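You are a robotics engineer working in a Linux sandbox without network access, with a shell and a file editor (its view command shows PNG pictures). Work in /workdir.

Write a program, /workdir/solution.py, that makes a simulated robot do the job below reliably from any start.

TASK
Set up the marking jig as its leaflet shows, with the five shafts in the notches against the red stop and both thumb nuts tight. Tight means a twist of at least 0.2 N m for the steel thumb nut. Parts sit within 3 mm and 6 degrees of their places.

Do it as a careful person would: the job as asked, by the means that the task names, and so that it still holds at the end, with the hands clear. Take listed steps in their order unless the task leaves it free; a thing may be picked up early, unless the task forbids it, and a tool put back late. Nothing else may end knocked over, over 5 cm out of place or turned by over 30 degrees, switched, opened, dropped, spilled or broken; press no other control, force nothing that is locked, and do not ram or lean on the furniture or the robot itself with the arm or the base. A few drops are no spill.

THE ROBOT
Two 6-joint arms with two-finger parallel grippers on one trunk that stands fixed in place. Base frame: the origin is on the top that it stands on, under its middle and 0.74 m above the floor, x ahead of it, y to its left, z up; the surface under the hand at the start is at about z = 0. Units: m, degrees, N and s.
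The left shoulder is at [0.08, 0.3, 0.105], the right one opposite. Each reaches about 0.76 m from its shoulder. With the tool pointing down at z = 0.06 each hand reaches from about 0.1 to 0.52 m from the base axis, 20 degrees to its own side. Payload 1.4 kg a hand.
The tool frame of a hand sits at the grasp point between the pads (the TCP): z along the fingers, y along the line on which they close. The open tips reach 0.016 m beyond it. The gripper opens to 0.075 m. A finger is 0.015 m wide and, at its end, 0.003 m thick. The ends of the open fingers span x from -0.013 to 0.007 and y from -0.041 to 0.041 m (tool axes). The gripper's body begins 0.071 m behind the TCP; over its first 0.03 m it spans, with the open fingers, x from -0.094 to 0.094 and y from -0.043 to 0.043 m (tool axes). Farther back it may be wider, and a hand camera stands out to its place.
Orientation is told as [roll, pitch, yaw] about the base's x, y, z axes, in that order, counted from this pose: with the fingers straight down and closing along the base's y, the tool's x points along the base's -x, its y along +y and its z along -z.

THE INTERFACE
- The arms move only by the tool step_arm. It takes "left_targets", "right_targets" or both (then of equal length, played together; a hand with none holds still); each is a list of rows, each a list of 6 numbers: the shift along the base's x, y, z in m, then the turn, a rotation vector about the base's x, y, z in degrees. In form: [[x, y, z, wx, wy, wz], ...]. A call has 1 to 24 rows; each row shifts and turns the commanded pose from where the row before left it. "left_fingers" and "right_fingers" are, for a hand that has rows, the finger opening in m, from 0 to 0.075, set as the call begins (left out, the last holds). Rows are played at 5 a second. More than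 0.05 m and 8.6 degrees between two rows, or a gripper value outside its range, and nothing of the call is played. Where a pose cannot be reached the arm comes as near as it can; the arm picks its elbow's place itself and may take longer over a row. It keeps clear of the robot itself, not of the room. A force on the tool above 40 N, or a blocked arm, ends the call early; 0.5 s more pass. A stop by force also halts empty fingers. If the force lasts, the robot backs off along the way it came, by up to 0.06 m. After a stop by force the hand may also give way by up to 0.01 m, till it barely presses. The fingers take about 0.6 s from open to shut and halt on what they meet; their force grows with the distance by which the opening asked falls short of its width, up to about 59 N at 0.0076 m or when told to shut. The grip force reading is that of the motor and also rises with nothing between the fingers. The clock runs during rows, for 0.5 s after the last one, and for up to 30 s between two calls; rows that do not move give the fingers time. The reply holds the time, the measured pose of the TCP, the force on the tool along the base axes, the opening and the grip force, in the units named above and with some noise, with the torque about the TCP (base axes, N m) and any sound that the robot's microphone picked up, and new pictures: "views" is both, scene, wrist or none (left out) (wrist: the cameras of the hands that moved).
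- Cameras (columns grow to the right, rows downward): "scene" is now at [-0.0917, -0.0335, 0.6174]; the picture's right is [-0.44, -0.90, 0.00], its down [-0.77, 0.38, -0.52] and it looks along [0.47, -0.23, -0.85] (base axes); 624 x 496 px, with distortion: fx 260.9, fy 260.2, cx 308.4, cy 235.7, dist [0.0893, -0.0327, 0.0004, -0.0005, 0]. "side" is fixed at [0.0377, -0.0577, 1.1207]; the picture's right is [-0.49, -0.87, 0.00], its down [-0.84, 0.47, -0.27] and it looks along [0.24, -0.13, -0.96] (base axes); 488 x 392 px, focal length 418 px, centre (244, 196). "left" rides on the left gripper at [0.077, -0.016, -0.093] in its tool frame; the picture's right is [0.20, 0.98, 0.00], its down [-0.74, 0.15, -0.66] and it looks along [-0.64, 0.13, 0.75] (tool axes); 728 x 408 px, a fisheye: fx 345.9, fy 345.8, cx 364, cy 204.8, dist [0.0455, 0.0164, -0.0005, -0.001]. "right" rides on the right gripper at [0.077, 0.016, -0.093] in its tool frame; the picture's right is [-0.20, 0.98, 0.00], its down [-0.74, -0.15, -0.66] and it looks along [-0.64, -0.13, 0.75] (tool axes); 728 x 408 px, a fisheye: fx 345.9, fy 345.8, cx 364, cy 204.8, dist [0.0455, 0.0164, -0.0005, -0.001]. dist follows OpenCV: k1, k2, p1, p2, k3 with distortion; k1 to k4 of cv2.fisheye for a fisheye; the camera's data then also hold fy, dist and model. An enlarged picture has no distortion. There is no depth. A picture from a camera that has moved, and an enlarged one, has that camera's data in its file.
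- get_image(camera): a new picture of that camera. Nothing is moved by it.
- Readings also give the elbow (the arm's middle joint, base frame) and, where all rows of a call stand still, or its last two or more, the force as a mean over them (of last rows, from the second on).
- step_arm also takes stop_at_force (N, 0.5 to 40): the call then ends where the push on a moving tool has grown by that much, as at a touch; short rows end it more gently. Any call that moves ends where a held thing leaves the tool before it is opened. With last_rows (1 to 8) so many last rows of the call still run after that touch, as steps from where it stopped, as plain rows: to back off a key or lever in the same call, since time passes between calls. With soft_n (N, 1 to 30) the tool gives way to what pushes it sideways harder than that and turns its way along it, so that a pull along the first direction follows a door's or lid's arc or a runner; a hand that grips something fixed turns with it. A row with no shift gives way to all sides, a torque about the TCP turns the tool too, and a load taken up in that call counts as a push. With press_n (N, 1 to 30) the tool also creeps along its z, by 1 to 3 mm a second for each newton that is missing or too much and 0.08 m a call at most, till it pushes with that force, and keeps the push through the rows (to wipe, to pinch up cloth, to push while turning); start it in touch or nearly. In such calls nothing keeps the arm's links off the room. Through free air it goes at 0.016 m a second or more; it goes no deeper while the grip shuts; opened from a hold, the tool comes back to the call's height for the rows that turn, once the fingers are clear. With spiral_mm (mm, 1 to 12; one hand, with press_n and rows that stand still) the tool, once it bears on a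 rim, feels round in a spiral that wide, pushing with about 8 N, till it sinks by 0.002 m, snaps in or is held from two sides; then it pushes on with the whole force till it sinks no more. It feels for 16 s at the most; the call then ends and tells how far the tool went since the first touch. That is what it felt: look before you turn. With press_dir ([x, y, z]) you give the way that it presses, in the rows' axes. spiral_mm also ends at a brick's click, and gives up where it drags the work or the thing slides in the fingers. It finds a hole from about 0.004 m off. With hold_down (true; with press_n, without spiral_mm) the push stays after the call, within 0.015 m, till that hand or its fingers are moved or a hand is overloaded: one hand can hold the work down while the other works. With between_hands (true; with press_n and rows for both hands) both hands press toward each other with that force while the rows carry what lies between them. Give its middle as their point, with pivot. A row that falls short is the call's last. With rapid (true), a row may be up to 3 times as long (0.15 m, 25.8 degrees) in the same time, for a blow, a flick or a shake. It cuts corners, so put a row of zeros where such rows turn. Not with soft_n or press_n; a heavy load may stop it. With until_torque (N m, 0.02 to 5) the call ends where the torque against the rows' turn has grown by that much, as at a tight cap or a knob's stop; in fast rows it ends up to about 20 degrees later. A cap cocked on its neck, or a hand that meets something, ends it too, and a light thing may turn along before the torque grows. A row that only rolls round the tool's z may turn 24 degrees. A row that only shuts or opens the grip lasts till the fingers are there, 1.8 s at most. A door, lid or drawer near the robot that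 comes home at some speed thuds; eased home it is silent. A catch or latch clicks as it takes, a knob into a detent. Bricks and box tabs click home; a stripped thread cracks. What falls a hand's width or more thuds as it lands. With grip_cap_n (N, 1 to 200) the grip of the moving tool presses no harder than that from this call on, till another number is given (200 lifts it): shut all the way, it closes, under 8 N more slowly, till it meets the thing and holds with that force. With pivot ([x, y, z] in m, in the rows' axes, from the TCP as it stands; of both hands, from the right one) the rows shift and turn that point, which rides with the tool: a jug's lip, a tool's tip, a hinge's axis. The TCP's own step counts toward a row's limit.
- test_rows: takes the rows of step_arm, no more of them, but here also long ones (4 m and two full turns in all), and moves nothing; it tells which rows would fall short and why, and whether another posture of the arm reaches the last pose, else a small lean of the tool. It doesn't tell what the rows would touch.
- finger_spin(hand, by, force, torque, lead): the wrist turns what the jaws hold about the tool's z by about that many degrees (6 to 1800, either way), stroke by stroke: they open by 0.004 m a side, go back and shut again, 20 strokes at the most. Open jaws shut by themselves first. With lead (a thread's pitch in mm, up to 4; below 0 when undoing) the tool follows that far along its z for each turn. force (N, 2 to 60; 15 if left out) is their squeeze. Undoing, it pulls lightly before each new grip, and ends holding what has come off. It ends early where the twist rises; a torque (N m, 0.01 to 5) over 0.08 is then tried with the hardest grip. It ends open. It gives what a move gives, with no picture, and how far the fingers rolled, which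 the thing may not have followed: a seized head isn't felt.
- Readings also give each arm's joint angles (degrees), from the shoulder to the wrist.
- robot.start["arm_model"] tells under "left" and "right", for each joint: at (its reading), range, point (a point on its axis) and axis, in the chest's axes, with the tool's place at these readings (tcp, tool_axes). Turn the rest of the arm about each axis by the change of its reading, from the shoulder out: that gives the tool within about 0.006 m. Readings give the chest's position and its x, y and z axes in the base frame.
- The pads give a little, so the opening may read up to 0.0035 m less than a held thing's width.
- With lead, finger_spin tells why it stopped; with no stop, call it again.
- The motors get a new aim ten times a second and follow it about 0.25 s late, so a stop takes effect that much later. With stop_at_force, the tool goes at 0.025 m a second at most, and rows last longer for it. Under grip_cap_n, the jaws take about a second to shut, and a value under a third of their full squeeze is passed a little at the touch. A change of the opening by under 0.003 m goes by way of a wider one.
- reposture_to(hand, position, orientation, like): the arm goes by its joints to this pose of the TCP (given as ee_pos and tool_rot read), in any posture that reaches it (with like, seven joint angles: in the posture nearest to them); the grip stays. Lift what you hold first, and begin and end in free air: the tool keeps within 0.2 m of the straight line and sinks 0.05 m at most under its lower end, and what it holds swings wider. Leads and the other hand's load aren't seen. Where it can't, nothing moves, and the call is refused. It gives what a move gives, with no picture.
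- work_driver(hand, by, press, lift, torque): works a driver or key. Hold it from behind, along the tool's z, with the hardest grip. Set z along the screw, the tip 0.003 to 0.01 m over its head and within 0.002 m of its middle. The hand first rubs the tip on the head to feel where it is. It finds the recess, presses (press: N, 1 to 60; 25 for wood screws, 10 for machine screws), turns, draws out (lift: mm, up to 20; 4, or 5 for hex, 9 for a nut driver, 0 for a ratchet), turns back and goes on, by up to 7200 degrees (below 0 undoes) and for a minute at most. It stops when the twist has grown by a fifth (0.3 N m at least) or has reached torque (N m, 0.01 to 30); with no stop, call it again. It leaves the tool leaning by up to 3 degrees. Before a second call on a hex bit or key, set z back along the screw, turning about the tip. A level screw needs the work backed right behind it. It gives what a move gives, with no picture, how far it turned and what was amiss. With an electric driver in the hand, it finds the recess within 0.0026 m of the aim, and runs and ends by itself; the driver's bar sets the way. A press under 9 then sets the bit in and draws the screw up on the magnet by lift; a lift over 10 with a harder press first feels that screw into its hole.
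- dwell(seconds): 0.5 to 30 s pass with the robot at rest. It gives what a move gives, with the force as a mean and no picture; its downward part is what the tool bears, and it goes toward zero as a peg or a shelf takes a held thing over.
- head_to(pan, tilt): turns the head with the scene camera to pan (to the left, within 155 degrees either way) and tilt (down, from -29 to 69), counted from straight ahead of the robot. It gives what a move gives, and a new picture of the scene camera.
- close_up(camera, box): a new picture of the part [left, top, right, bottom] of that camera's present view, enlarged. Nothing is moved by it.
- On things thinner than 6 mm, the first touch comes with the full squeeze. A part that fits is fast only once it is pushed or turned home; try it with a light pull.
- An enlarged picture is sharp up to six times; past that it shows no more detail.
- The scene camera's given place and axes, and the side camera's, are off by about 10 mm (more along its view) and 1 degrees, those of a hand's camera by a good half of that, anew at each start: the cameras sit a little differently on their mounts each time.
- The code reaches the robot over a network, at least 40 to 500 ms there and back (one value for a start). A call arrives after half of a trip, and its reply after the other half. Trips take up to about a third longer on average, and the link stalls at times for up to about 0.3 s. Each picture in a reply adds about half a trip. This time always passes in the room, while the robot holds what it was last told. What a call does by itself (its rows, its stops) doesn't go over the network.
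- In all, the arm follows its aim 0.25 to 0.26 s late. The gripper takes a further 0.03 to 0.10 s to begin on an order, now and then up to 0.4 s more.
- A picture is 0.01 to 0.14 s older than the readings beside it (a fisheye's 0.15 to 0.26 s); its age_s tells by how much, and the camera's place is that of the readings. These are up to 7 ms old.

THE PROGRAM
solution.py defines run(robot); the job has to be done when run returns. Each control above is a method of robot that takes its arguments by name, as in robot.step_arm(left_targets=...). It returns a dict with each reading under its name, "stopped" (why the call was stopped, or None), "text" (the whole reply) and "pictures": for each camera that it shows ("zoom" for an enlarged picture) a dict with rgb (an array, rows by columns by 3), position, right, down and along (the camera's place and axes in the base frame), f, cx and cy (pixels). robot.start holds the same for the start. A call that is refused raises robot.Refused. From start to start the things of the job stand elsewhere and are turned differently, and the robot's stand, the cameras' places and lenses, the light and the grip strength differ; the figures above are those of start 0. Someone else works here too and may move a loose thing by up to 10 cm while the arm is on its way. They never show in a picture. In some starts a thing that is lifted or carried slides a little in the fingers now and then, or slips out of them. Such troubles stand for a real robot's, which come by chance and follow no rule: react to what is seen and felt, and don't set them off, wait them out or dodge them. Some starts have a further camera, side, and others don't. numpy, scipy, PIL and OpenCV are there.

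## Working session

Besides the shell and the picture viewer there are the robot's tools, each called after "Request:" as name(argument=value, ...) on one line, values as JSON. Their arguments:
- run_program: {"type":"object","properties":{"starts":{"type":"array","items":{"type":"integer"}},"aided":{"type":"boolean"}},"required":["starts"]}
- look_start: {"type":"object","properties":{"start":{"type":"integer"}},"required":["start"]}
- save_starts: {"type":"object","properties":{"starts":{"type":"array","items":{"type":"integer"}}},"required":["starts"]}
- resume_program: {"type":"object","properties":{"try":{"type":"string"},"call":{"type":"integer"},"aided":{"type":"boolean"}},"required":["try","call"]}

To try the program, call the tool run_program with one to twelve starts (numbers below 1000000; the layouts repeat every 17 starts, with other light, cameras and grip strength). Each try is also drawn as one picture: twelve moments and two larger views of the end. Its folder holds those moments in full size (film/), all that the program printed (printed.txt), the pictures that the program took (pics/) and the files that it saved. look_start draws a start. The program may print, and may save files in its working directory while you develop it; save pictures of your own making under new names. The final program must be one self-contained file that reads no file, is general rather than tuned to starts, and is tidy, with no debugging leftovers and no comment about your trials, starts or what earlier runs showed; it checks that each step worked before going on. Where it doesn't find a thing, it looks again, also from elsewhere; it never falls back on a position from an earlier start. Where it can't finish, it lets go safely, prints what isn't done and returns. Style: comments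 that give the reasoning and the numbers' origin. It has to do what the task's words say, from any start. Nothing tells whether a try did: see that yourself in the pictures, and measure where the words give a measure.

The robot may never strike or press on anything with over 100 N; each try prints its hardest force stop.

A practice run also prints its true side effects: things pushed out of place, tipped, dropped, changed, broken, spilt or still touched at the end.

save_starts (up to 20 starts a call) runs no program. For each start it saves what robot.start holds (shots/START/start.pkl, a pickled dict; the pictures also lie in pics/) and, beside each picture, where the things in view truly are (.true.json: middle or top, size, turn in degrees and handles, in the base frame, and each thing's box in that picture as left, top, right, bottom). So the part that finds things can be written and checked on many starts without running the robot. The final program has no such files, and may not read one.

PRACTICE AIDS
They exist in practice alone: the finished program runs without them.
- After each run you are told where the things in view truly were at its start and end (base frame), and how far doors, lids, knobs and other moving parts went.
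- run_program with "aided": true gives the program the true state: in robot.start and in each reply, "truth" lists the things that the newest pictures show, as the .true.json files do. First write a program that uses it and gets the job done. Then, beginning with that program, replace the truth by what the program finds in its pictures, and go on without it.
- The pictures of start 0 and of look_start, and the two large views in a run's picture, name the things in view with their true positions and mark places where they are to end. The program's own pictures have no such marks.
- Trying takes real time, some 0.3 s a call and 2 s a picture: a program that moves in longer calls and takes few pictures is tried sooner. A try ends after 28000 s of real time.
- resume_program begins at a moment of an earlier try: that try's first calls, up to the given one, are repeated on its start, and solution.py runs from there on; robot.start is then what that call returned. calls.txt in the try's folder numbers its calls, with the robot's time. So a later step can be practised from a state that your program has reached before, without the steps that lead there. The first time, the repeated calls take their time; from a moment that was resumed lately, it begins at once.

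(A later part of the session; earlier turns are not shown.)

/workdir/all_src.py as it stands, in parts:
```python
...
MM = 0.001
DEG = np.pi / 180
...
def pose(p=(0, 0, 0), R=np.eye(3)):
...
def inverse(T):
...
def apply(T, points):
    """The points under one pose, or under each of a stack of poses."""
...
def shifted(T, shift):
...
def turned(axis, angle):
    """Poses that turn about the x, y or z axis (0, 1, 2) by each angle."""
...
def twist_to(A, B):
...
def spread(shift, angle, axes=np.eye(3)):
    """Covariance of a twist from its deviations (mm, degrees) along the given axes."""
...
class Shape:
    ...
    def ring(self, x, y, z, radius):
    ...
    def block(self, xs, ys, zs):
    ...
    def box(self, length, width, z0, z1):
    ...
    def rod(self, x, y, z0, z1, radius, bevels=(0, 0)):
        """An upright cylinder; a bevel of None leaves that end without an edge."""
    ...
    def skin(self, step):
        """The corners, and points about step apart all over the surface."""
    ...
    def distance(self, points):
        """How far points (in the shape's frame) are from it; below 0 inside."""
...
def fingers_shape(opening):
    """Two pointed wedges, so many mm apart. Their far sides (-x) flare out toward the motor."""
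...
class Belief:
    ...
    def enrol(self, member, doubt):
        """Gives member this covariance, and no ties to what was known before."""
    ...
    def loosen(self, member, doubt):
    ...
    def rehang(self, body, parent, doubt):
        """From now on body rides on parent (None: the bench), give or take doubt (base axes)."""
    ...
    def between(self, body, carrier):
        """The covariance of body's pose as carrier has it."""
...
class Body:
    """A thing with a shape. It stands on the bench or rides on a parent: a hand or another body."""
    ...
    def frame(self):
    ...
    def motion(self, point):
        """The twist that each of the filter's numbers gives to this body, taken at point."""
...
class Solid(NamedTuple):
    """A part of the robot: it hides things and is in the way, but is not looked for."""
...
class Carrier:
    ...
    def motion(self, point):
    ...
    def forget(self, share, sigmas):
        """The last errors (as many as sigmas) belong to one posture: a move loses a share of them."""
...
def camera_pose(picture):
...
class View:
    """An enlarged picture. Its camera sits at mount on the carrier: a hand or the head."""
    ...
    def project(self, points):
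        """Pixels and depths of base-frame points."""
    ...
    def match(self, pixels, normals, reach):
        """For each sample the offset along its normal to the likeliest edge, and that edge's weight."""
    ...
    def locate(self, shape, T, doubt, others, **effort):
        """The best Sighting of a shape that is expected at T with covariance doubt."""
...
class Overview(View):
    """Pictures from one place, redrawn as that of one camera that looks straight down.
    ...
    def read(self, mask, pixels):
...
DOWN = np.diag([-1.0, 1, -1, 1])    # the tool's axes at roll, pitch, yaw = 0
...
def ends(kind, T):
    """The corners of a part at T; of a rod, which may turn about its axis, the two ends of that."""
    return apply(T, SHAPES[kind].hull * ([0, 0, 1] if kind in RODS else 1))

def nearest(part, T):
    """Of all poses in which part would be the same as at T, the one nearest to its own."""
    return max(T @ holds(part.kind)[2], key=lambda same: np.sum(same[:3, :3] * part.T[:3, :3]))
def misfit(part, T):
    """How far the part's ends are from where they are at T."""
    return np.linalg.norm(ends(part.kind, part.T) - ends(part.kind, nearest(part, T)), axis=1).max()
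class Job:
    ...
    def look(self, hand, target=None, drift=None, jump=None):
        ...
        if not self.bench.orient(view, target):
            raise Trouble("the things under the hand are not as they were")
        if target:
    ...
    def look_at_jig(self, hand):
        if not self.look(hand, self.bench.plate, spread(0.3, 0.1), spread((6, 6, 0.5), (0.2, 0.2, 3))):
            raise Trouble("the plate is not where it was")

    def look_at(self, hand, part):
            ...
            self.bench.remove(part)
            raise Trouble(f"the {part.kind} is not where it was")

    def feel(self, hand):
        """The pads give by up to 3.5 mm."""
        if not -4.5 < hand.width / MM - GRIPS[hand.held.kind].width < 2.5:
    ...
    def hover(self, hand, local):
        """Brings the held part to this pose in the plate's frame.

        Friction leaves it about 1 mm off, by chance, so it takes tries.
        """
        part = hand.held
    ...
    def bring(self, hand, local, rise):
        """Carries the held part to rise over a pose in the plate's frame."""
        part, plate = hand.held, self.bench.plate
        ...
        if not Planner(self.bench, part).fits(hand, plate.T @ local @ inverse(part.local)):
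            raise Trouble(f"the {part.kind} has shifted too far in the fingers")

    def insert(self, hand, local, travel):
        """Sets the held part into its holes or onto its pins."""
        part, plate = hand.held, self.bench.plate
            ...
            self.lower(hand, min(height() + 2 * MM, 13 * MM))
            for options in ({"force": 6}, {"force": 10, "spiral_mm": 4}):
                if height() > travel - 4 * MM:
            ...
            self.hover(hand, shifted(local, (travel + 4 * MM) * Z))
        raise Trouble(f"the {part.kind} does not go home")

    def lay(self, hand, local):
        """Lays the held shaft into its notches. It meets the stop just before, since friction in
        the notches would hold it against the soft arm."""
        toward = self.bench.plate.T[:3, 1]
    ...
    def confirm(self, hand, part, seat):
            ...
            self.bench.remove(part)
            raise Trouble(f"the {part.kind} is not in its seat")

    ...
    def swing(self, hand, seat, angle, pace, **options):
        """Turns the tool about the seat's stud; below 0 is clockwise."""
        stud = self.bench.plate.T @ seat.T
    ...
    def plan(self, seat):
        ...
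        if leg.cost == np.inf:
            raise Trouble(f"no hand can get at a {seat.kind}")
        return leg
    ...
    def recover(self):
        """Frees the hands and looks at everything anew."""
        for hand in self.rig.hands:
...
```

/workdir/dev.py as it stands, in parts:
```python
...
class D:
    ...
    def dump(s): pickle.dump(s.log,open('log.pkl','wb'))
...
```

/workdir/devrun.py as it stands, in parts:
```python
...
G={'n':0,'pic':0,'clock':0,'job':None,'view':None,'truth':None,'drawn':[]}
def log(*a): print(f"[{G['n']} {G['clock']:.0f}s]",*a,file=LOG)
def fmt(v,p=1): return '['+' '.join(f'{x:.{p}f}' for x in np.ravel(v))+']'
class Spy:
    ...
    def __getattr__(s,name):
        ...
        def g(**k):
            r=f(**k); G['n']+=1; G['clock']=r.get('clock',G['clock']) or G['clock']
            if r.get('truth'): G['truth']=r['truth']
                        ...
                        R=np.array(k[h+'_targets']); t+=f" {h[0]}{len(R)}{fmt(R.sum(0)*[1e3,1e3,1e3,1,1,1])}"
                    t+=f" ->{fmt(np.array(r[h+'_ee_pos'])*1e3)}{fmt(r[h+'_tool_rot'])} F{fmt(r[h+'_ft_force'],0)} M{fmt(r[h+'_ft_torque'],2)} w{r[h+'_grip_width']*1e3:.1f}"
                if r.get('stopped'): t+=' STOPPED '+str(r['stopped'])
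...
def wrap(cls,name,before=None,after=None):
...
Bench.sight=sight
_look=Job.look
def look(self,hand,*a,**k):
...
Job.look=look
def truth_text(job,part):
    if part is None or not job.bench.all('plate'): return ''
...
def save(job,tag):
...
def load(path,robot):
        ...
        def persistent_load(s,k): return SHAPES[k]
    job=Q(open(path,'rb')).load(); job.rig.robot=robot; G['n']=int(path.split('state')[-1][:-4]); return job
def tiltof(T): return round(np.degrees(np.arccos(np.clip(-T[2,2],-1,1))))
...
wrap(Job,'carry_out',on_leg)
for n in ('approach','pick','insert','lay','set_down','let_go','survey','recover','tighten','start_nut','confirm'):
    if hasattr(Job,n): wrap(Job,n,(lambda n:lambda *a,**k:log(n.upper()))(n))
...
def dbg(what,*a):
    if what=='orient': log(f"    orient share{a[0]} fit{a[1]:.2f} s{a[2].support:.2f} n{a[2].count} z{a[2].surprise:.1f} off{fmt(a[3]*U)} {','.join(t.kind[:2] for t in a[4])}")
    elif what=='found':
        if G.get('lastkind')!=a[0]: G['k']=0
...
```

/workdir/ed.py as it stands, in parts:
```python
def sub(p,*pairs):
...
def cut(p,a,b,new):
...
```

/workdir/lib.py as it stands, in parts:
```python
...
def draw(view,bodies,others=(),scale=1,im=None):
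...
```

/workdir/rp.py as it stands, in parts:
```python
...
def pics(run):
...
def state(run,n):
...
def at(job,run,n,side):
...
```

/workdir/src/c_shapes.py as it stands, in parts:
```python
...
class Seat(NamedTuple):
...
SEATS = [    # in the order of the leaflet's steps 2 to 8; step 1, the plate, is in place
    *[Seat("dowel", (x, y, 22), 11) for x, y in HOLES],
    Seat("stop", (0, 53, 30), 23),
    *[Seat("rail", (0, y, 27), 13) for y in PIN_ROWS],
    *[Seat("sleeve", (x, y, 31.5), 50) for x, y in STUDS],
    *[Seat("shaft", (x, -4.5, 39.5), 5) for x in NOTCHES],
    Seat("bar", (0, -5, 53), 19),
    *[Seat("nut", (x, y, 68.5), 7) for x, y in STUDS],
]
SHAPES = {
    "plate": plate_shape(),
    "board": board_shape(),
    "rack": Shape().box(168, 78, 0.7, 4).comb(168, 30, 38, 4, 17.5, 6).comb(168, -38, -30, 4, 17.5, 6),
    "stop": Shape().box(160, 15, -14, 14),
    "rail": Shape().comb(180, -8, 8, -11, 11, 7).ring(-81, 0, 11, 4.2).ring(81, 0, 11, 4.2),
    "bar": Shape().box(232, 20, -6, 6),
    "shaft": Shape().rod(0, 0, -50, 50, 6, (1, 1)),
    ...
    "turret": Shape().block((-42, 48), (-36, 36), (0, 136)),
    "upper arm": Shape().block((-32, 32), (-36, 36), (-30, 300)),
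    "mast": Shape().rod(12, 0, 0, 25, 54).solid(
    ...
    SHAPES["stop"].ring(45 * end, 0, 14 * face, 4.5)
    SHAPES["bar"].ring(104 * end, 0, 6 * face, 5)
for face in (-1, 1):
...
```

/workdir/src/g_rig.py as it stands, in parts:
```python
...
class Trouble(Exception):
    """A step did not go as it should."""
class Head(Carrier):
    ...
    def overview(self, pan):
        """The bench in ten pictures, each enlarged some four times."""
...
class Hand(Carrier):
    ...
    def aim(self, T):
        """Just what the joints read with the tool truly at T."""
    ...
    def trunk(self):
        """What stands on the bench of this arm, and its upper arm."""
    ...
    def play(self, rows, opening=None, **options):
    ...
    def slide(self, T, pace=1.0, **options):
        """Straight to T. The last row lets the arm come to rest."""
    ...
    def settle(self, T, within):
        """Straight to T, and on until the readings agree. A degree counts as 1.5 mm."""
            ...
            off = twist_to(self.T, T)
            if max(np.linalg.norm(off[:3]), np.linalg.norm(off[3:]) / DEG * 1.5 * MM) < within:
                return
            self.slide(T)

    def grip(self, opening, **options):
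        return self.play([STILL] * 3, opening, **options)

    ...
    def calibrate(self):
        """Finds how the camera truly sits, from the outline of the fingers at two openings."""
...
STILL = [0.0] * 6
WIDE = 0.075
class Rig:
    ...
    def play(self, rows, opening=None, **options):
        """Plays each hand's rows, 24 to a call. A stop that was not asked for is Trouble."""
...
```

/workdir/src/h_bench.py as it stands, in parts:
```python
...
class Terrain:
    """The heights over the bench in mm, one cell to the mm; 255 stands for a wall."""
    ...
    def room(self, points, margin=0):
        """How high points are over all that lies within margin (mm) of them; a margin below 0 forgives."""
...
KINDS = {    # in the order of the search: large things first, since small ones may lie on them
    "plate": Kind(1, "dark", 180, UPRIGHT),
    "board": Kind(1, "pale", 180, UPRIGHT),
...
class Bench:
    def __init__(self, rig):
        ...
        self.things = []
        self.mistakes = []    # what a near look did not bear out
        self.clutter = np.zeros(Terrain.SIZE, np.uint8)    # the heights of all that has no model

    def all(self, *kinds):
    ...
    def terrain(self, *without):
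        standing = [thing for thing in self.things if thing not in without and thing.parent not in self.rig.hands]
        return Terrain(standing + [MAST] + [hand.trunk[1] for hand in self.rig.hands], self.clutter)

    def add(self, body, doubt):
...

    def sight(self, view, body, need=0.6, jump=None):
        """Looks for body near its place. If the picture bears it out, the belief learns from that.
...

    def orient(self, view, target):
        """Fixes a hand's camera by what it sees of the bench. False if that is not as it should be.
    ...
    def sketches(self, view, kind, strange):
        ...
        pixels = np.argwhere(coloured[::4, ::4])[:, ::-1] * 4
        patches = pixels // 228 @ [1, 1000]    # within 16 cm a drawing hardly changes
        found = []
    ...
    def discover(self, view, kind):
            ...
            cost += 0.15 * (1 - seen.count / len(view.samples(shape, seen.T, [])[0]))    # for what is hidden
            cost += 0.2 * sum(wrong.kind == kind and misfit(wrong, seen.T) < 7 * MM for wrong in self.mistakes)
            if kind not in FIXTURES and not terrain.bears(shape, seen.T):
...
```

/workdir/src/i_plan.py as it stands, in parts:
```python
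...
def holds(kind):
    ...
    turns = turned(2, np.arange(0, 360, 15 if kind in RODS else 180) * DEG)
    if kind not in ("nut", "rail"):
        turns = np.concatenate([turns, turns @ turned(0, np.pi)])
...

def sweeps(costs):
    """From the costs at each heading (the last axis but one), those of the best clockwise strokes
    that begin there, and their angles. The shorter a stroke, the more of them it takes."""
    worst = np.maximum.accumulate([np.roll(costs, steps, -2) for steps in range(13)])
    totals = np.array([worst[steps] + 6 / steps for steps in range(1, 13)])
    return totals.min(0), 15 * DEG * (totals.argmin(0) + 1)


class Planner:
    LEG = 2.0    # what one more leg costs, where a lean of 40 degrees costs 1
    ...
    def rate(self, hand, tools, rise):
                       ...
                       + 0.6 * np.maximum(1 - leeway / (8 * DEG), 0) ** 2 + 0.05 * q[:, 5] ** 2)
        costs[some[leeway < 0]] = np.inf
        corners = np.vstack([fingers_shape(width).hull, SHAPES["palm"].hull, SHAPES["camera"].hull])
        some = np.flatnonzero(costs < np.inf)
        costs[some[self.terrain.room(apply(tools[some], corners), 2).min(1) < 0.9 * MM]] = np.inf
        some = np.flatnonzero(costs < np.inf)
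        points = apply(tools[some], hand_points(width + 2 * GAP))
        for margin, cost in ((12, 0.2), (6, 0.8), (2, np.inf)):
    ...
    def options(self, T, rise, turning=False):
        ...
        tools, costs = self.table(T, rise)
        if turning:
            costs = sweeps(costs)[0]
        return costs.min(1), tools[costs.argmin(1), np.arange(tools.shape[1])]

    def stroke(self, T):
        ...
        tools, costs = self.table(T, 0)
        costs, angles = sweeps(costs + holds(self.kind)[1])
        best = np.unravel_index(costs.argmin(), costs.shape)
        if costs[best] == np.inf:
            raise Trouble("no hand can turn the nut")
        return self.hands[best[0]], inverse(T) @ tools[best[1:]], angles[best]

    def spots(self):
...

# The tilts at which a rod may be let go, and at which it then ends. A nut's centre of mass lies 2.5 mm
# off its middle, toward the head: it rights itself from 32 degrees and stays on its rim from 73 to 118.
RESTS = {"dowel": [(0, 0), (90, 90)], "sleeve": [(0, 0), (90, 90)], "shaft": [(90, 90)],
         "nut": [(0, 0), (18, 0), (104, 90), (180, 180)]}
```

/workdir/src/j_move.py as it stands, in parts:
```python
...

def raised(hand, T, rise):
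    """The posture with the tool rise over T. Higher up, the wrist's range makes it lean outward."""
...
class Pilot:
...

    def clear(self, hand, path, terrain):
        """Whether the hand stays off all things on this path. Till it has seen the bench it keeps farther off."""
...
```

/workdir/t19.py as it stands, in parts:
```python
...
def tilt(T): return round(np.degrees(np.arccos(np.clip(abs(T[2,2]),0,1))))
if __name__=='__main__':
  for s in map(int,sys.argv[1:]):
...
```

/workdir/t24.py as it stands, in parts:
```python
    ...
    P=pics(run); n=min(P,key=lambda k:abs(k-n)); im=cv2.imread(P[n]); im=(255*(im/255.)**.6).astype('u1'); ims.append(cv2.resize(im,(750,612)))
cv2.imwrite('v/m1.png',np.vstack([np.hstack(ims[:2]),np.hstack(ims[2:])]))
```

```bash
cd /workdir; cp -r src old/src_$(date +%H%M); python3 - <<'E'
from ed import *
sub('src/c_shapes.py',
'Seat("bar", (0, -5, 53), 19)','Seat("bar", (0, -5, 51.3), 19)',
'Seat("nut", (x, y, 68.5), 7)','Seat("nut", (x, y, 66.8), 7)',
'"bar": Shape().box(232, 20, -6, 6),','"bar": Shape().box(232, 19.5, -4, 6).block((-80, 80), (-8, 8), (-6, -4)),    # a pad bears on the shafts',
'''    "upper arm"''','''    "sweep": Shape().rod(0, 0, 0, 136, 52),    # of the turret, as it turns
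    "upper arm"''',
'SHAPES["bar"].ring(104 * end, 0, 6 * face, 5)','SHAPES["bar"].ring(104 * end, 0, 1 + 5 * face, 5)')
sub('src/g_rig.py',
'''            if max(np.linalg.norm(off[:3]), np.linalg.norm(off[3:]) / DEG * 1.5 * MM) < within:
                return
            self.slide(T)
''','''            if max(np.linalg.norm(off[:3]), np.linalg.norm(off[3:]) / DEG * 1.5 * MM) < within:
                return
            self.slide(T)
        if np.linalg.norm(self.T[:3, 3] - T[:3, 3]) > within + 6 * MM:
            raise Trouble(f"the {self.name} hand is held up")
''')
sub('src/h_bench.py',
'''        self.mistakes = []    # what a near look did not bear out
''','''        self.mistakes = []    # what a near look did not bear out
        self.failures = []    # each hand and pose of the tool at which something went wrong
''',
'''        return Terrain(standing + [MAST] + [hand.trunk[1] for hand in self.rig.hands], self.clutter)
''','''        turrets = [Solid(SHAPES["sweep"], hand.stand @ pose(hand.arm.base)) for hand in self.rig.hands]
        return Terrain(standing + turrets + [MAST], self.clutter)

    @property
    def loose(self):
        return [thing for thing in self.things if thing.kind not in FIXTURES and not thing.seat]

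    def on_plate(self, part):
        points = apply(inverse(self.plate.T) @ part.T, part.shape.skin(4 * MM))
        return (np.abs(points[:, :2]) < np.array([118, 63]) * MM).all(1).any()

    def burdens(self, part):
        """The loose things that part would take along if it were lifted."""
        points = apply(part.T, part.shape.skin(3 * MM))
        points = np.vstack([points + rise * MM * Z for rise in (5, 10, 16, 24)])
        return [other for other in self.loose if other is not part and other.at[2] > part.at[2] + MM
                and np.linalg.norm(other.at - part.at) < other.shape.reach + part.shape.reach
                and other.shape.distance(apply(inverse(other.T), points)).min() < -1.5 * MM]
''',
'cost += 0.2 * sum(wrong.kind','cost += 0.12 * sum(wrong.kind',
'patches = pixels // 228 @ [1, 1000]    # within 16 cm a drawing hardly changes','patches = pixels // int(0.26 * view.f) @ [1, 1000]    # within 15 degrees a drawing hardly changes',
'''    def orient(self, view, target):''','''    def identify(self, view, nut):
        """From afar a nut looks much the same whichever way up it is. So from near, every way is tried."""
        doubt = self.belief.between(nut, view.carrier) + spread((7, 7, 2), 9)
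        others, found = self.but(nut), []
        for _, tilt, cost in KINDS["nut"].attitudes:
            for heading in np.arange(0, 360, 30 if tilt % 180 else 360):
                T = pose(nut.at) @ turned(2, heading * DEG) @ turned(1, tilt * DEG)
                seen = view.locate(nut.shape, T, doubt, others, tries=2000, keep=2)
                found.append((seen.merit - cost - 3 / (seen.count + 1), seen.T))
        if DEBUG: DEBUG('identify', found)
        T = max(found, key=lambda way: way[0])[1]
        if T[:3, 2] @ nut.T[:3, 2] < np.cos(20 * DEG):
            nut.T = T
            self.belief.rehang(nut, None, spread(2, 6))

    def orient(self, view, target):''')
sub('src/i_plan.py',
'if kind not in ("nut", "rail"):','if kind not in ("nut", "rail", "bar"):',
'''        costs[some[leeway < 0]] = np.inf
''','''        costs[some[leeway < 0]] = np.inf
        # What went wrong once may have been chance. The oftener it did, the more another way is sought.
        costs += 0.25 * sum((np.linalg.norm(tools[:, :3, 3] - T[:3, 3], axis=1) < 25 * MM)
                            & ((tools[:, :3, :3] * T[:3, :3]).sum((1, 2)) > 1 + 2 * np.cos(25 * DEG))
                            for which, T in self.bench.failures if which is hand) ** 2
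''',
'''        if turning:
            costs = sweeps(costs)[0]
''','''        if turning:
            costs = sweeps(costs)[2]
''',
'''        costs, angles = sweeps(costs + holds(self.kind)[1])
        best = np.unravel_index(costs.argmin(), costs.shape)
        if costs[best] == np.inf:
            raise Trouble("no hand can turn the nut")
        return self.hands[best[0]], inverse(T) @ tools[best[1:]], angles[best]
''','''        # The shorter a stroke, the more of them it takes.
        costs = sweeps(costs + holds(self.kind)[1])[1:] + 6 / np.arange(1, 13)[:, None, None, None]
        best = np.unravel_index(costs.argmin(), costs.shape)
        if costs[best] == np.inf:
            raise Trouble("no hand can turn the nut")
        return self.hands[best[1]], inverse(T) @ tools[best[2:]], (best[0] + 1) * 15 * DEG
''',
'(104, 90), (180, 180)]}','(104, 58), (180, 180)]}',
'''A nut's centre of mass lies 2.5 mm
# off its middle, toward the head: it rights itself from 32 degrees and stays on its rim from 73 to 118.''',
'''A nut's centre of mass lies 2.5 mm off its
# middle, toward the head: it rights itself from 32 degrees, and from under 118 it falls onto hub and rim.''')
cut('src/i_plan.py','def sweeps(costs):','class Planner:','''def sweeps(costs):
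    """From the costs at each heading (the last axis but one), the worst on clockwise strokes of 0 to 12 headings."""
    return np.maximum.accumulate([np.roll(costs, steps, -2) for steps in range(13)])


''')
cut('src/j_move.py','    def clear(self','',
'''    def safest(self, hand, ways):
        """The first of ways that is clear, else the clearest. Each is a way up, across and down.

        Till the hand has seen the bench it keeps farther off.
        """
        doubt = hand.motion(hand.T[:3, 3])[:3]
        margins = (3, 12 if np.trace(doubt @ self.rig.belief.P @ doubt.T) < (12 * MM) ** 2 else 25)
        terrain, rated = self.bench.terrain(), []
        for up, across, down in ways:
            postures = np.vstack([np.linspace(a, b, int(np.abs(b - a).max() / (2 * DEG)) + 2)
                                  for a, b in itertools.pairwise(up[-1:] + across + down[:1])])
            points = apply(hand.stand @ hand.arm.tool(postures + hand.errors[:6]), self.outline(hand))
            risks = [(terrain.room(points, margin).min(1) < margin * MM).sum() for margin in margins]
            rated.append((risks, up[1:] + across + down))
            if not any(risks):
                break
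        return hand.rows(min(rated, key=lambda way: way[0])[1])

    def climb(self, hand, T, height):
        """How far the tool must rise from T for its lowest point to be at height."""
        return max(height - apply(T, self.outline(hand))[:, 2].min(), 0)

    def travel(self, hand, T, rise, opening=None):
        """Up, across at the lowest height that is clear, and down to rise over T."""
        def ways():
            for height in np.arange(0.04, 0.2, 0.02):
                up = plumb(hand, hand.T, 0, self.climb(hand, hand.T, height))
                down = plumb(hand, T, max(self.climb(hand, T, height), rise), rise)
                yield up, [], down
            for posture in (DRAWN_IN, FOLDED):
                yield up, [swivelled(posture, q) for q in (up[-1], down[0])], down

        self.fold(*[other for other in self.rig.hands if other is not hand])
        if self.folded(hand):
            hand.play(hand.rows([DRAWN_IN]), opening)
        hand.play(self.safest(hand, ways()) + [STILL], opening)

    @staticmethod
    def folded(hand):
        return np.abs(hand.q - FOLDED)[1:].max() < 12 * DEG

    def fold(self, *hands):
        def ways(hand):
            for posture, height in itertools.product((DRAWN_IN, FOLDED), np.arange(0.06, 0.2, 0.02)):
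                up = plumb(hand, hand.T, 0, self.climb(hand, hand.T, height))
                yield up, [swivelled(posture, up[-1])], [posture, FOLDED]

        rows = {hand: self.safest(hand, ways(hand)) for hand in hands if not self.folded(hand)}
        if rows:
            self.rig.play(rows)
''')
sub('src/j_move.py','''def raised(hand''','''def swivelled(posture, q):
    return np.r_[q[0], posture[1:5], q[5]]


def raised(hand''')
E
cat > src/k_job.py <<'E'


# ---------------------------------------------------------------------------
# The job.
# ---------------------------------------------------------------------------

def ends(kind, T):
    """The corners of a part at T; of a rod, which may turn about its axis, the two ends of that."""
    return apply(T, SHAPES[kind].hull * ([0, 0, 1] if kind in RODS else 1))


def nearest(part, T):
    """Of all poses in which part would be the same as at T, the one nearest to its own."""
    return max(T @ holds(part.kind)[2], key=lambda same: np.sum(same[:3, :3] * part.T[:3, :3]))


def misfit(part, T):
    """How far the part's ends are from where they are at T."""
    return np.linalg.norm(ends(part.kind, part.T) - ends(part.kind, nearest(part, T)), axis=1).max()


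DOWNWARD = [0, 0, -1]


class Job:
    ATTEMPTS = 14    # for one seat; passing a part on or turning it over takes up to four

    def __init__(self, robot):
        self.rig = Rig(robot)
        self.belief, self.bench = self.rig.belief, Bench(self.rig)
        self.pilot = Pilot(self.bench)
        self.tight = set()    # the seats of the nuts that have borne the twist
        self.upset = True     # whether the bench may not be as it is believed to be

    # -- looking --

    def survey(self, pan=0, kinds=KINDS):
        self.pilot.fold(*self.rig.hands)
        view = self.rig.head.overview(pan)
        self.bench.survey(view, kinds)
        if pan == 0:
            self.bench.chart(view)

    def seek(self, kind):
        """Looks for a missing thing with the head turned aside, and then from above with the hands' cameras."""
        known = len(self.bench.all(kind))
        for pan in (-35, 35):
            self.survey(pan, ("plate", kind))
            if len(self.bench.all(kind)) > known:
                return
        for hand, swivel, reach in itertools.product(self.rig.hands, range(-70, 71, 35), (0.2, 0.36)):
            tool = pose(hand.arm.base) @ turned(2, swivel * DEG) @ pose((reach, 0, 0.12)) @ DOWN
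            if self.bench.terrain().room(apply(tool, hand_points(40)), 25).min() > 25 * MM:
                self.pilot.travel(hand, tool, 0, WIDE)
                picture = hand.picture()
                self.bench.orient(View(picture, hand, hand.mount), None)
                self.bench.discover(Overview([picture], hand, hand.mount @ inverse(camera_pose(picture))), kind)
                if len(self.bench.all(kind)) > known:
                    return
        raise Trouble(f"no {kind} is in sight")

    def look(self, hand, target=None):
        """A picture by the hand's camera. It tells where the hand is, and how the held part lies in it."""
        view = hand.view()
        if hand.held:
            self.feel(hand, hand.held)
            self.belief.loosen(hand.held, spread((0.3, 0.05, 0.5), (0.2, 1, 0.2)))
            slip = spread((3.5, 0.3, 4), (1, 8, 1), hand.T[:3, :3])    # in the plane of the pads
            self.bench.sight(view, hand.held, 0.45, slip)
        if not self.bench.orient(view, target):
            raise Trouble("the things under the hand are not as they were")
        return view

    def shows(self, view, thing, drift, jump):
        """Whether view shows the thing, give or take its usual drift or a rare jump."""
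        self.belief.rehang(thing, thing.parent, drift)
        return self.bench.sight(view, thing, 0.45, jump).support >= 0.45

    def look_at_jig(self, hand):
        plate = self.bench.plate
        view = self.look(hand, plate)
        if not self.shows(view, plate, spread(0.3, 0.1), spread((6, 6, 0.5), (0.2, 0.2, 3))):
            raise Trouble("the plate is not where it was")
        return view

    def look_at(self, hand, part, identify=False):
        view = self.look(hand, part)
        if identify and part.kind == "nut":
            self.bench.identify(view, part)
        if not self.shows(view, part, spread((1.2, 1.2, 0.3), (0.4, 0.4, 1)), spread((8, 8, 1.5), (4, 4, 10))):
            self.bench.disbelieve(part)
            raise Trouble(f"the {part.kind} is not where it was")

    @staticmethod
    def feel(hand, part):
        """The pads give by up to 3.5 mm."""
        if not -4.5 < hand.width / MM - GRIPS[part.kind].width < 2.5:
            raise Trouble(f"the fingers are {hand.width / MM:.0f} mm apart on the {part.kind}")

    # -- taking and setting down --

    def approach(self, hand, part, grip):
        """Brings the open hand to 25 mm over its grip. False if the looks on the way call for another grip."""
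        planned = part.T @ grip
        self.pilot.travel(hand, planned, 0.08, GRIPS[part.kind].opening)
        self.look_at(hand, part, identify=True)
        if np.linalg.norm(twist_to(planned, part.T @ grip)[3:]) > 15 * DEG:
            return False
        hand.play(hand.rows([raised(hand, part.T @ grip, 25 * MM)]) + [STILL])
        self.look_at(hand, part)
        return Planner(self.bench, part).fits(hand, part.T @ grip)

    def grasp(self, hand, part, tool):
        hand.settle(tool, 1.5 * MM)
        hand.grip(0)
        try:
            self.feel(hand, part)
        except Trouble:
            self.withdraw(hand, hand.width + 2 * GAP * MM)
            raise

    @staticmethod
    def withdraw(hand, opening):
        hand.grip(opening)
        hand.forget(1, 1.5 * hand.SLACK)
        hand.play(hand.rows(plumb(hand, hand.T, 0, 35 * MM)[1:], 0.6) + [STILL])

    def fast(self, hand):
        """Whether a light pull leaves the held part where it is; else the hand ends some 10 mm higher.

        The arm pulls with about 0.4 N for each mm that it is sent on, and the long parts weigh 4 N.
        """
        start, pull = hand.T[2, 3], (20 if hand.held.kind in RODS else 30) * MM
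        self.lower(hand, -pull)
        if hand.T[2, 3] - start > 3.5 * MM:
            return False
        self.lower(hand, pull - 4 * MM)
        return True

    def lift(self, hand):
        """Lifts the held part by 25 mm, unless it is fast where it is."""
        part, goal = hand.held, shifted(hand.T, 25 * MM * Z)
        if self.fast(hand):
            self.let_go(hand)
            for seat in SEATS:
                if seat.kind == part.kind == "nut" and misfit(part, self.bench.plate.T @ seat.T) < 12 * MM:
                    self.put_on_stud(part, seat)
            raise Trouble(f"the {part.kind} does not come away")
        hand.settle(goal, 4 * MM)

    def pick(self, hand, part, grip):
        hand.settle(shifted(part.T @ grip, 25 * MM * Z), 3 * MM)
        self.grasp(hand, part, part.T @ grip)
        self.belief.rehang(part, hand, spread((0.3, 1.2, 0.3), (1.5, 1, 1), hand.T[:3, :3]))
        hand.held = part
        self.lift(hand)
        hand.forget(1, 1.5 * hand.SLACK)
        self.look(hand)

    def let_go(self, hand):
        part, hand.held = hand.held, None
        self.belief.rehang(part, None, spread(0.7, 1))
        self.withdraw(hand, max(GRIPS[part.kind].opening, hand.width + GAP * MM))

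    def set_down(self, leg):
        hand, part = leg.hand, leg.part
        self.pilot.travel(hand, leg.goal @ inverse(part.local), 0.05)
        self.look(hand)
        hand.settle(shifted(leg.goal, 8 * MM * Z) @ inverse(part.local), MM)
        self.lower(hand, 10 * MM)
        self.let_go(hand)
        part.T = leg.topple @ nearest(part, leg.goal)
        self.look_at(hand, part, identify=True)

    # -- fitting --

    def hover(self, hand, local):
        """Brings the held part to this pose in the plate's frame.

        Friction leaves it about 1 mm off, by chance, so it takes tries.
        """
        part = hand.held
        for tolerance in (None, 2, None, 0.8, 0.8, 1, 1, 1.3, 1.3, 1.6):
            goal = self.bench.plate.T @ local
            off = (ends(part.kind, part.T) - ends(part.kind, goal)) * [1, 1, 0.4]
            if tolerance is None:
                self.look_at_jig(hand)
            elif np.linalg.norm(off, axis=1).max() > tolerance * MM:
                hand.slide(goal @ inverse(part.local))

    @staticmethod
    def lower(hand, depth):
        hand.slide(shifted(hand.T, -depth * Z), 0.25)

    @staticmethod
    def press(hand, force, **options):
        hand.play([STILL] * 4, press_n=force, press_dir=DOWNWARD, **options)

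    def bring(self, hand, local, rise):
        """Carries the held part to rise over a pose in the plate's frame."""
        part, plate = hand.held, self.bench.plate
        self.pilot.travel(hand, plate.T @ local @ inverse(part.local), rise + 0.035)
        self.hover(hand, shifted(local, rise * Z))
        if not Planner(self.bench, part).fits(hand, plate.T @ local @ inverse(part.local)):
            raise Trouble(f"the {part.kind} has shifted too far in the fingers")

    def insert(self, hand, local, travel):
        """Sets the held part into its holes or onto its pins."""
        part, plate = hand.held, self.bench.plate

        def height():
            return (inverse(plate.T) @ part.T)[2, 3] - local[2, 3]

        self.bring(hand, local, travel + 4 * MM)
        for _ in range(3):
            self.lower(hand, min(height() + 2 * MM, 13 * MM))
            for options in ({"force": 6}, {"force": 10, "spiral_mm": 4}):
                if height() > travel - 4 * MM:
                    self.press(hand, **options)
            if height() < travel - 4 * MM:
                if height() > 2 * MM:
                    self.lower(hand, height())
                for force in (5, 14):
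                    self.press(hand, force)
                    hand.forget(1, 2 * hand.SLACK)    # the push bends the arm
                    self.look_at_jig(hand)
                    if height() < 2.5 * MM:
                        return
            hand.settle(shifted(hand.T, (travel + 8 * MM - height()) * Z), 3 * MM)
            self.hover(hand, shifted(local, (travel + 4 * MM) * Z))
        raise Trouble(f"the {part.kind} does not go home")

    def lay(self, hand, local):
        """Lays the held shaft into its notches. It meets the stop just before, since friction in
        the notches would hold it against the soft arm."""
        toward = self.bench.plate.T[:3, 1]
        self.bring(hand, shifted(local, -3 * MM * Y), 6 * MM)
        hand.slide(shifted(hand.T, 7 * MM * toward - 3 * MM * Z), 0.15)
        hand.slide(shifted(hand.T, MM * toward - 6 * MM * Z), 0.15)

    def sits(self, part, seat):
        """Takes the part as fitted if it is seen well within the task's 3 mm of its seat."""
        plate = self.bench.plate
        if part.kind != "nut" and misfit(part, plate.T @ seat.T) < (1.5 if part.kind == "shaft" else 2.5) * MM:
            self.belief.rehang(part, plate, spread(0.1, 0.1))
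            part.seat = seat
        return bool(part.seat)

    def confirm(self, hand, part, seat):
        """Looks at a part that was let go in its seat. There it can only be a little off, or too high."""
        plate = self.bench.plate
        part.parent, part.T = plate, nearest(part, plate.T @ seat.T)
        self.belief.enrol(part, spread(0.1, 0.1))
        drift = spread((0.5, 2 if part.kind == "shaft" else 0.5, 2), 0.7, plate.T[:3, :3])
        if not self.shows(self.look(hand, part), part, drift, spread(3, 4)):
            self.bench.remove(part)
            raise Trouble(f"the {part.kind} is not in its seat")
        self.sits(part, seat)

    # -- the thumb nuts --

    def swing(self, hand, seat, angle, **options):
        """Turns the tool about the seat's stud; below 0 is clockwise."""
        stud = self.bench.plate.T @ seat.T
        count = int(abs(angle) / (6.5 * DEG)) + 1
        tools = stud @ turned(2, np.linspace(0, angle, count + 1)[1:]) @ inverse(stud) @ hand.T
        return hand.play(hand.rows([hand.aim(T) for T in tools]) + [STILL], **options)

    def start_nut(self, hand, local, seat):
        """Sets the held nut on the tip of its stud and turns it a little, till the thread holds it."""
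        nut, rise = hand.held, (seat.travel + 4) * MM
        self.bring(hand, local, rise)
        for options in ({}, {}, {"spiral_mm": 3}, {}, {"spiral_mm": 4}):
            self.lower(hand, 7 * MM)
            self.press(hand, 3, **options)
            self.swing(hand, seat, -30 * DEG, press_n=3, press_dir=DOWNWARD)
            if self.fast(hand):
                self.let_go(hand)
                self.put_on_stud(nut, seat)
                return
            self.lower(hand, -8 * MM)
            self.swing(hand, seat, 30 * DEG)
            self.hover(hand, shifted(local, rise * Z))
        raise Trouble("the nut does not catch its thread")

    def put_on_stud(self, nut, seat):
        nut.seat, nut.parent, nut.local = seat, self.bench.plate, shifted(seat.T, seat.travel * MM * Z)
        self.belief.enrol(nut, spread((0.1, 0.1, 1), 0.1))

    def wring(self, hand, seat, angle):
        """Turns the nut on in small steps, and returns the twist that it is read to bear.

        Up to 0.15 N m of that is the joints' friction, so 0.5 leaves room over the task's 0.2.
        """
        twists = [0]
        while np.mean(twists[-2:]) < 0.5 and 6 * DEG * len(twists) <= angle:
            twists.append(self.swing(hand, seat, -6 * DEG)[hand.name + "_ft_torque"][2])
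        return np.mean(twists[-2:])

    def tighten(self, nut, seat):
        """Runs the nut down stroke by stroke. The strokes go round the stud, so the hand may lean."""
        hand, grip, angle = Planner(self.bench, nut).stroke(nut.T)

        def height():
            """Over its seat, by a new look."""
            if not self.shows(self.look_at_jig(hand), nut, spread((0.02, 0.02, 1), 0.02), spread((0.3, 0.3, 3), 0.3)):
                raise Trouble("the nut is not seen on its stud")
            return nut.local[2, 3] - seat.T[2, 3]

        self.attempted += [(hand, nut.T @ grip)]
        self.pilot.travel(hand, nut.T @ grip, 0.06, GRIPS["nut"].opening)
        height()
        hand.settle(shifted(nut.T @ grip, 25 * MM * Z), 3 * MM)
        left, snug = height(), nut.local[2, 3] - seat.T[2, 3] < 0.5 * MM
        for done in np.arange(0, 9 * 360 * DEG, angle):    # the thread is six turns long
            self.grasp(hand, nut, nut.T @ grip)
            start, twist = hand.T, 0
            if snug:
                twist = self.wring(hand, seat, angle)
                snug = twist > 0.25
            else:
                snug = bool(self.swing(hand, seat, -angle, until_torque=0.3)["stopped"])
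            hand.grip(GRIPS["nut"].opening)
            if twist >= 0.5 and left < 2.5 * MM:
                self.tight.add(seat)
                break
            self.swing(hand, seat, np.linalg.norm(twist_to(hand.T, start)[3:]))
            left = height()
            if done > 3 * 360 * DEG and left > (seat.travel - 1) * MM:
                nut.seat = None    # it never caught, and is to be set on anew
                break
            if twist >= 0.5 and left >= 2.5 * MM:
                raise Trouble("the nut binds before it is down")
        self.withdraw(hand, GRIPS["nut"].opening)

    # -- the order of things --

    def plan(self, seat):
        """The next leg: of a part for this seat, or of one that is in the way."""
        bench, home = self.bench, self.bench.plate.T @ seat.T
        if not any(part.kind == seat.kind for part in bench.loose):
            self.seek(seat.kind)
        wanted = [part for part in bench.loose if part.kind == seat.kind]
        strays = [part for part in bench.loose if bench.on_plate(part)]
        there = [part for part in wanted if misfit(part, home) < 10 * MM]
        waiting = [part for part in strays if part in wanted and any(
            other.kind == part.kind and misfit(part, bench.plate.T @ other.T) < 10 * MM for other in SEATS)]
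        fallen = [part for part in strays if part not in waiting]
        neighbours = [other for other in bench.loose if any(
            other is not part and part.shape.distance(apply(inverse(part.T) @ other.T, other.shape.skin(4 * MM))).min()
            < 30 * MM for part in wanted)]
        for parts, goal in (([part for part in fallen if part not in wanted], None), (there, seat),
                            ([part for part in fallen if part in wanted], seat),
                            ([part for part in wanted if part not in waiting], seat),
                            ([other for part in wanted for other in bench.burdens(part)], None),
                            (neighbours, None)):
            planners = [Planner(bench, part) for part in parts if not bench.burdens(part)]
            legs = [planner.direct(goal) for planner in planners if goal]
            if all(leg.cost > 4 for leg in legs):
                legs += [planner.roundabout(goal) for planner in planners]
            if any(leg.cost < np.inf for leg in legs):
                return min(legs, key=lambda leg: leg.cost)
        raise Trouble(f"no hand can get at a {seat.kind}")

    def carry_out(self, leg, seat):
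        hand, part = leg.hand, leg.part
        local = inverse(self.bench.plate.T) @ leg.goal
        self.attempted += [(hand, part.T @ leg.grip)]
        if not self.approach(hand, part, leg.grip) or part.kind == seat.kind and self.sits(part, seat):
            return
        self.pick(hand, part, leg.grip)
        self.attempted += [(hand, leg.goal @ leg.grip)]
        if leg.topple is not None:
            self.set_down(leg)
        elif part.kind == "nut":
            self.start_nut(hand, local, seat)
        else:
            if part.kind == "shaft":
                self.lay(hand, local)
            else:
                self.insert(hand, local, seat.travel * MM)
            self.let_go(hand)
            self.confirm(hand, part, seat)

    def unload(self, hand):
        """Puts down whatever the hand still holds, however that has come to lie in the fingers."""
        part = hand.held
        hand.grip(0)
        if hand.width < 2 * MM:
            hand.held = None
            self.bench.remove(part)
            return
        self.lift(hand)
        leg = Planner(self.bench, part).aside(hand)
        self.pilot.travel(hand, leg.goal @ leg.grip, 0.04)
        if not self.bench.orient(hand.view(), None):
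            raise Trouble("the free place is not as it was")
        hand.play([STILL] * 24, press_n=2, press_dir=DOWNWARD)
        self.let_go(hand)
        self.bench.remove(part)

    def recover(self):
        """Frees the hands and looks at everything anew."""
        for hand in self.rig.hands:
            try:
                if hand.held:
                    self.unload(hand)
            except Trouble:
                if hand.held:
                    self.survey()
                    self.unload(hand)
        self.pilot.fold(*self.rig.hands)
        for hand in self.rig.hands:
            if hand.mount is hand.nominal and not hand.calibrate():
                self.pilot.travel(hand, hand.tool(DRAWN_IN), 0)
                if not hand.calibrate():
                    raise Trouble(f"the {hand.name} camera does not see its fingers")
        self.survey()
        if not self.bench.all("plate"):
            self.seek("plate")

    def occupant(self, seat):
        return next((part for part in self.bench.things if part.seat == seat), None)

    def undone(self, seats=SEATS):
        return [seat for seat in seats if not self.occupant(seat) or seat.kind == "nut" and seat not in self.tight]

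    def fill(self, seats):
        """Works at the first seat that is not done, till all are or one has had all its attempts."""
        attempts = collections.Counter()
        while self.undone(seats) and attempts[seat := self.undone(seats)[0]] < self.ATTEMPTS:
            attempts[seat] += 1
            self.attempted = []
            try:
                if self.upset:
                    self.recover()
                    self.upset = False
                if self.occupant(seat):
                    self.tighten(self.occupant(seat), seat)
                else:
                    self.carry_out(self.plan(seat), seat)
            except Trouble as trouble:
                print(f"At the {seat.kind}: {trouble}.")
                self.bench.failures += self.attempted[-1:]
                self.upset = True
        return not self.undone(seats)

    def work(self):
        if self.fill([seat for seat in SEATS if seat.kind not in ("bar", "nut")]):
            for shaft in self.bench.all("shaft"):    # one may have been nudged as the next was laid
                shaft.seat = None
            if self.fill(SEATS):
                self.tight.remove(SEATS[-2])    # the second nut may have eased the first
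                self.fill(SEATS)
E
python3 - <<'E'
from ed import *
sub('src/h_bench.py','''    def sight(self, view''','''    def disbelieve(self, body):
        self.mistakes.append(Body(body.kind, body.T))
        self.remove(body)

    def sight(self, view''')
s=open('/workdir/devrun.py').read()
a=s.index('_look=Job.look'); b=s.index('def truth_text')
s=s[:a]+'''_view=Hand.view
def flush():
    v=G['view']; job=G['job']
    if v is not None and type(v) is View and job:
        bodies={b:(b if b in job.bench.things else s) for b,s,_ in G['drawn']}
        im=draw(v,list(bodies.values()),job.bench.but(*bodies)); cv2.imwrite(f"k{G['n']:04d}.jpg",im,[1,88])
        hand=v.carrier; t=f"  look tool{fmt(hand.T[:3,3]*1e3)}"
        if hand.held: t+=f" held{fmt(hand.held.local[:3,3]*1e3)} z{fmt(hand.held.local[:3,2],2)}"
        log(t+truth_text(job,hand.held or G['drawn'][-1][0]))
    G['view']=None; G['drawn']=[]
'''+s[b:]
s=s.replace("            r=f(**k); G['n']+=1","            flush(); r=f(**k); G['n']+=1")
s=s.replace("for n in ('approach','pick','insert','lay','set_down','let_go','survey','recover','tighten','start_nut','confirm'):","wrap(Job,'tighten',lambda job,*a:save(job,'tighten'))\nwrap(Job,'recover',lambda job,*a:save(job,'recover'))\nwrap(Job,'wring',None,lambda r,*a:log(f'WRING {r:.2f}'))\nwrap(Job,'sits',None,lambda r,job,part,seat:log(f'SITS {r} {misfit(part,job.bench.plate.T@seat.T)*1e3:.1f}') if misfit(part,job.bench.plate.T@seat.T)<.01 else 0)\nfor n in ('pick','insert','lay','set_down','let_go','survey','seek','unload','recover','tighten','start_nut','confirm'):")
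s=s.replace("    elif what=='found':","    elif what=='identify': log('    identify',' '.join(f'{m:.2f}@{np.degrees(np.arccos(T[2,2].clip(-1,1))):.0f}' for m,T in sorted(a[0],key=lambda x:-x[0])[:7]))\n    elif what=='found':")
s=s.replace("job.rig.robot=robot; G['n']","job.rig.robot=robot; G['job']=job; G['n']")
s+='''
def main(robot,state=None):
    job=load(state,Spy(robot)) if state else Job(Spy(robot)); G['job']=job
    try:
        job.work(); job.pilot.fold(*job.rig.hands); flush()
        save(job,'end'); print('undone',[s.kind for s in job.undone()])
    except Exception:
        log(traceback.format_exc()); print(traceback.format_exc()[-600:])
'''
open('/workdir/devrun.py','w').write(s)
E
cat > t26.py <<'E'
"""identify on recorded nut approaches"""
from rp import *
import lib,time
def dbg(w,*a):
    if w=='identify': print('   ',' '.join(f'{m:.2f}@{np.degrees(np.arccos(T[2,2].clip(-1,1))):.0f}' for m,T in sorted(a[0],key=lambda x:-x[0])[:9]))
lib.DEBUG=dbg
for run in ('012_start0','012_start4','012_start7','012_start12'):
    L=open(f'runs/{run}/log.txt').read().split('\n'); P=pics(run)
    for i,l in enumerate(L):
        m=re.match(r'\[(\d+) .*LEG nut (\w+) .*from\[(\S+) (\S+) (\S+)\]',l)
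        if not m: continue
        n=int(m[1]); job=state(run,n); side=int(m[2]=='right'); at_=np.array([float(m[k]) for k in (3,4,5)])*MM
        nut=min(job.bench.all('nut'),key=lambda p:np.linalg.norm(p.at-at_))
        k=min([x for x in P if x>n],default=None)
        if k is None: continue
        tr=[x for x in L[i:] if x.startswith(f'[{k} ') and 'look' in x]
        h,v=at(job,run,k,side); ok=job.bench.orient(v,nut); t0=time.time()
        print(run,k,ok,'belief',round(np.degrees(np.arccos(nut.T[2,2].clip(-1,1)))),tr[0].split('TRUE')[-1] if tr else '')
        job.bench.identify(v,nut)
print(time.time()-t0)
E
OMP_NUM_THREADS=1 python3 t26.py
```

```text
012_start0 155 True belief 1 [166.4 -43.7 10.0] tilt0
    0.77@1 0.72@3 0.70@2 0.70@3 0.68@3 0.67@52 0.67@4 0.65@6 0.59@8
012_start0 293 True belief 1 [261.3 -118.7 24.0] tilt0
    0.69@7 0.60@23 0.58@44 0.57@19 0.56@23 0.55@12 0.55@18 0.54@19 0.54@38
012_start4 87 True belief 0 [-203.4 -250.3 24.0] tilt0
    0.65@12 0.65@11 0.64@3 0.63@12 0.60@10 0.58@4 0.57@26 0.56@34 0.55@13
012_start4 229 True belief 60 [-131.1 -199.7 11.0] tilt58
    0.64@60 0.58@55 0.53@55 0.51@56 0.49@46 0.47@55 0.47@157 0.47@56 0.47@55
012_start4 278 True belief 179 [212.2 197.5 10.0] tilt180
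    0.67@179 0.67@173 0.65@172 0.63@178 0.63@9 0.61@11 0.60@18 0.60@177 0.58@179
012_start4 306 True belief 179 [212.2 197.5 10.0] tilt180
    0.64@180 0.49@176 0.47@170 0.44@173 0.39@171 0.37@165 0.36@164 0.36@58 0.36@160
012_start4 339 True belief 25 [59.2 138.2 11.0] tilt53
    0.69@53 0.67@41 0.65@27 0.64@29 0.64@53 0.64@32 0.63@50 0.62@35 0.61@28
012_start4 344 True belief 38 [59.2 138.2 11.0] tilt53
    0.64@51 0.55@54 0.53@55 0.51@156 0.50@152 0.48@138 0.48@152 0.47@141 0.46@149
012_start7 183 True belief 2 [142.3 144.3 24.0] tilt0
    0.85@2 0.75@2 0.75@2 0.75@2 0.73@3 0.64@53 0.61@52 0.57@16 0.57@11
012_start7 311 True belief 2 [214.8 110.3 10.0] tilt0
    0.72@1 0.69@1 0.68@4 0.66@5 0.66@2 0.64@5 0.62@61 0.57@59 0.54@20
012_start12 172 True belief 1 [85.2 161.5 10.0] tilt0
    0.77@2 0.69@2 0.67@3 0.66@5 0.62@6 0.59@54 0.57@53 0.57@13 0.55@23
012_start12 321 True belief 0 [-103.9 -4.8 67.0] tilt0
    0.84@1 0.77@2 0.76@2 0.70@5 0.68@5 0.63@32 0.60@31 0.60@34 0.59@13
012_start12 350 True belief 2 [-92.7 141.6 24.0] tilt0
    0.66@3 0.64@50 0.63@49 0.61@6 0.60@27 0.59@12 0.59@11 0.59@50 0.58@27
012_start12 384 True belief 1 [-69.9 -223.2 10.0] tilt0
    0.68@2 0.67@23 0.64@24 0.62@51 0.61@24 0.60@5 0.58@3 0.57@9 0.57@12
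012_start12 421 True belief 1 [-67.9 -224.0 10.0] tilt0
    0.69@2 0.64@4 0.62@55 0.61@6 0.61@4 0.59@53 0.56@27 0.55@8 0.55@11
5.011111259460449
```

```bash
cd /workdir; cat > t27.py <<'E'
"""collect nut crops with fitted pose"""
from rp import *
import lib,time
out=[]
for run in ('012_start0','012_start4','012_start7','012_start12'):
    L=open(f'runs/{run}/log.txt').read().split('\n'); P=pics(run)
    for i,l in enumerate(L):
        m=re.match(r'\[(\d+) .*LEG nut (\w+) .*from\[(\S+) (\S+) (\S+)\]',l)
        if not m: continue
        n=int(m[1]); job=state(run,n); side=int(m[2]=='right'); at_=np.array([float(m[k]) for k in (3,4,5)])*MM
        nut=min(job.bench.all('nut'),key=lambda p:np.linalg.norm(p.at-at_))
        for k in sorted(x for x in P if x>n)[:2]:
            if run=='012_start4' and k in(280,341) or run=='012_start12' and n>300: continue
            h,v=at(job,run,k,side); job.bench.orient(v,nut); job.bench.identify(v,nut)
            job.shows(v,nut,spread((1.2,1.2,.3),(.4,.4,1)),spread((8,8,1.5),(4,4,10)))
            out.append((run,k,dict(rgb=v.rgb,f=v.f,cx=v.centre[0]+.5,cy=v.centre[1]+.5),v.T,nut.T,[(o.kind if hasattr(o,'kind') else None,o.T) for o in job.bench.but(nut)],h.T,h.width))
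pickle.dump(out,open('nuts.pkl','wb')); print(len(out))
E
OMP_NUM_THREADS=1 python3 t27.py; cat > t28.py <<'E'
from rp import *
D=pickle.load(open('nuts.pkl','rb'))
def case(d):
    run,k,pic,VT,T,O,HT,w=d
    return View(pic,Solid(None,np.eye(4)),VT),T,[Solid(SHAPES[k],t) for k,t in O if k]+[Solid(fingers_shape(round(w/MM)),HT)]
if __name__=='__main__':
    ims=[]
    for d in D:
        v,T,O=case(d); c=v.project(T[:3,3])[0].astype(int); s=4; r=40
        seen=v.locate(SHAPES['nut'],T,spread(1,2),O); b=Body('nut',seen.T)
        a=draw(v,[],O,s); im=draw(v,[b],O,s); w=np.s_[(c[1]-r)*s:(c[1]+r)*s,(c[0]-r)*s:(c[0]+r)*s]
        t=np.hstack([a[w],im[w]]); cv2.putText(t,f'{d[0][-2:]} {d[1]} {seen.support:.2f}',(5,20),0,.7,(0,0,255),2); ims.append(cv2.resize(t,(520,260)))
    ims=[ims[i] for i in (0,1,3,5,6,7,8,9,10,11,12,14)]
    cv2.imwrite('v/m1.png',np.vstack([np.hstack(ims[i:i+3]) for i in range(0,12,3)]))
E
python3 t28.py
```

```text
20
```

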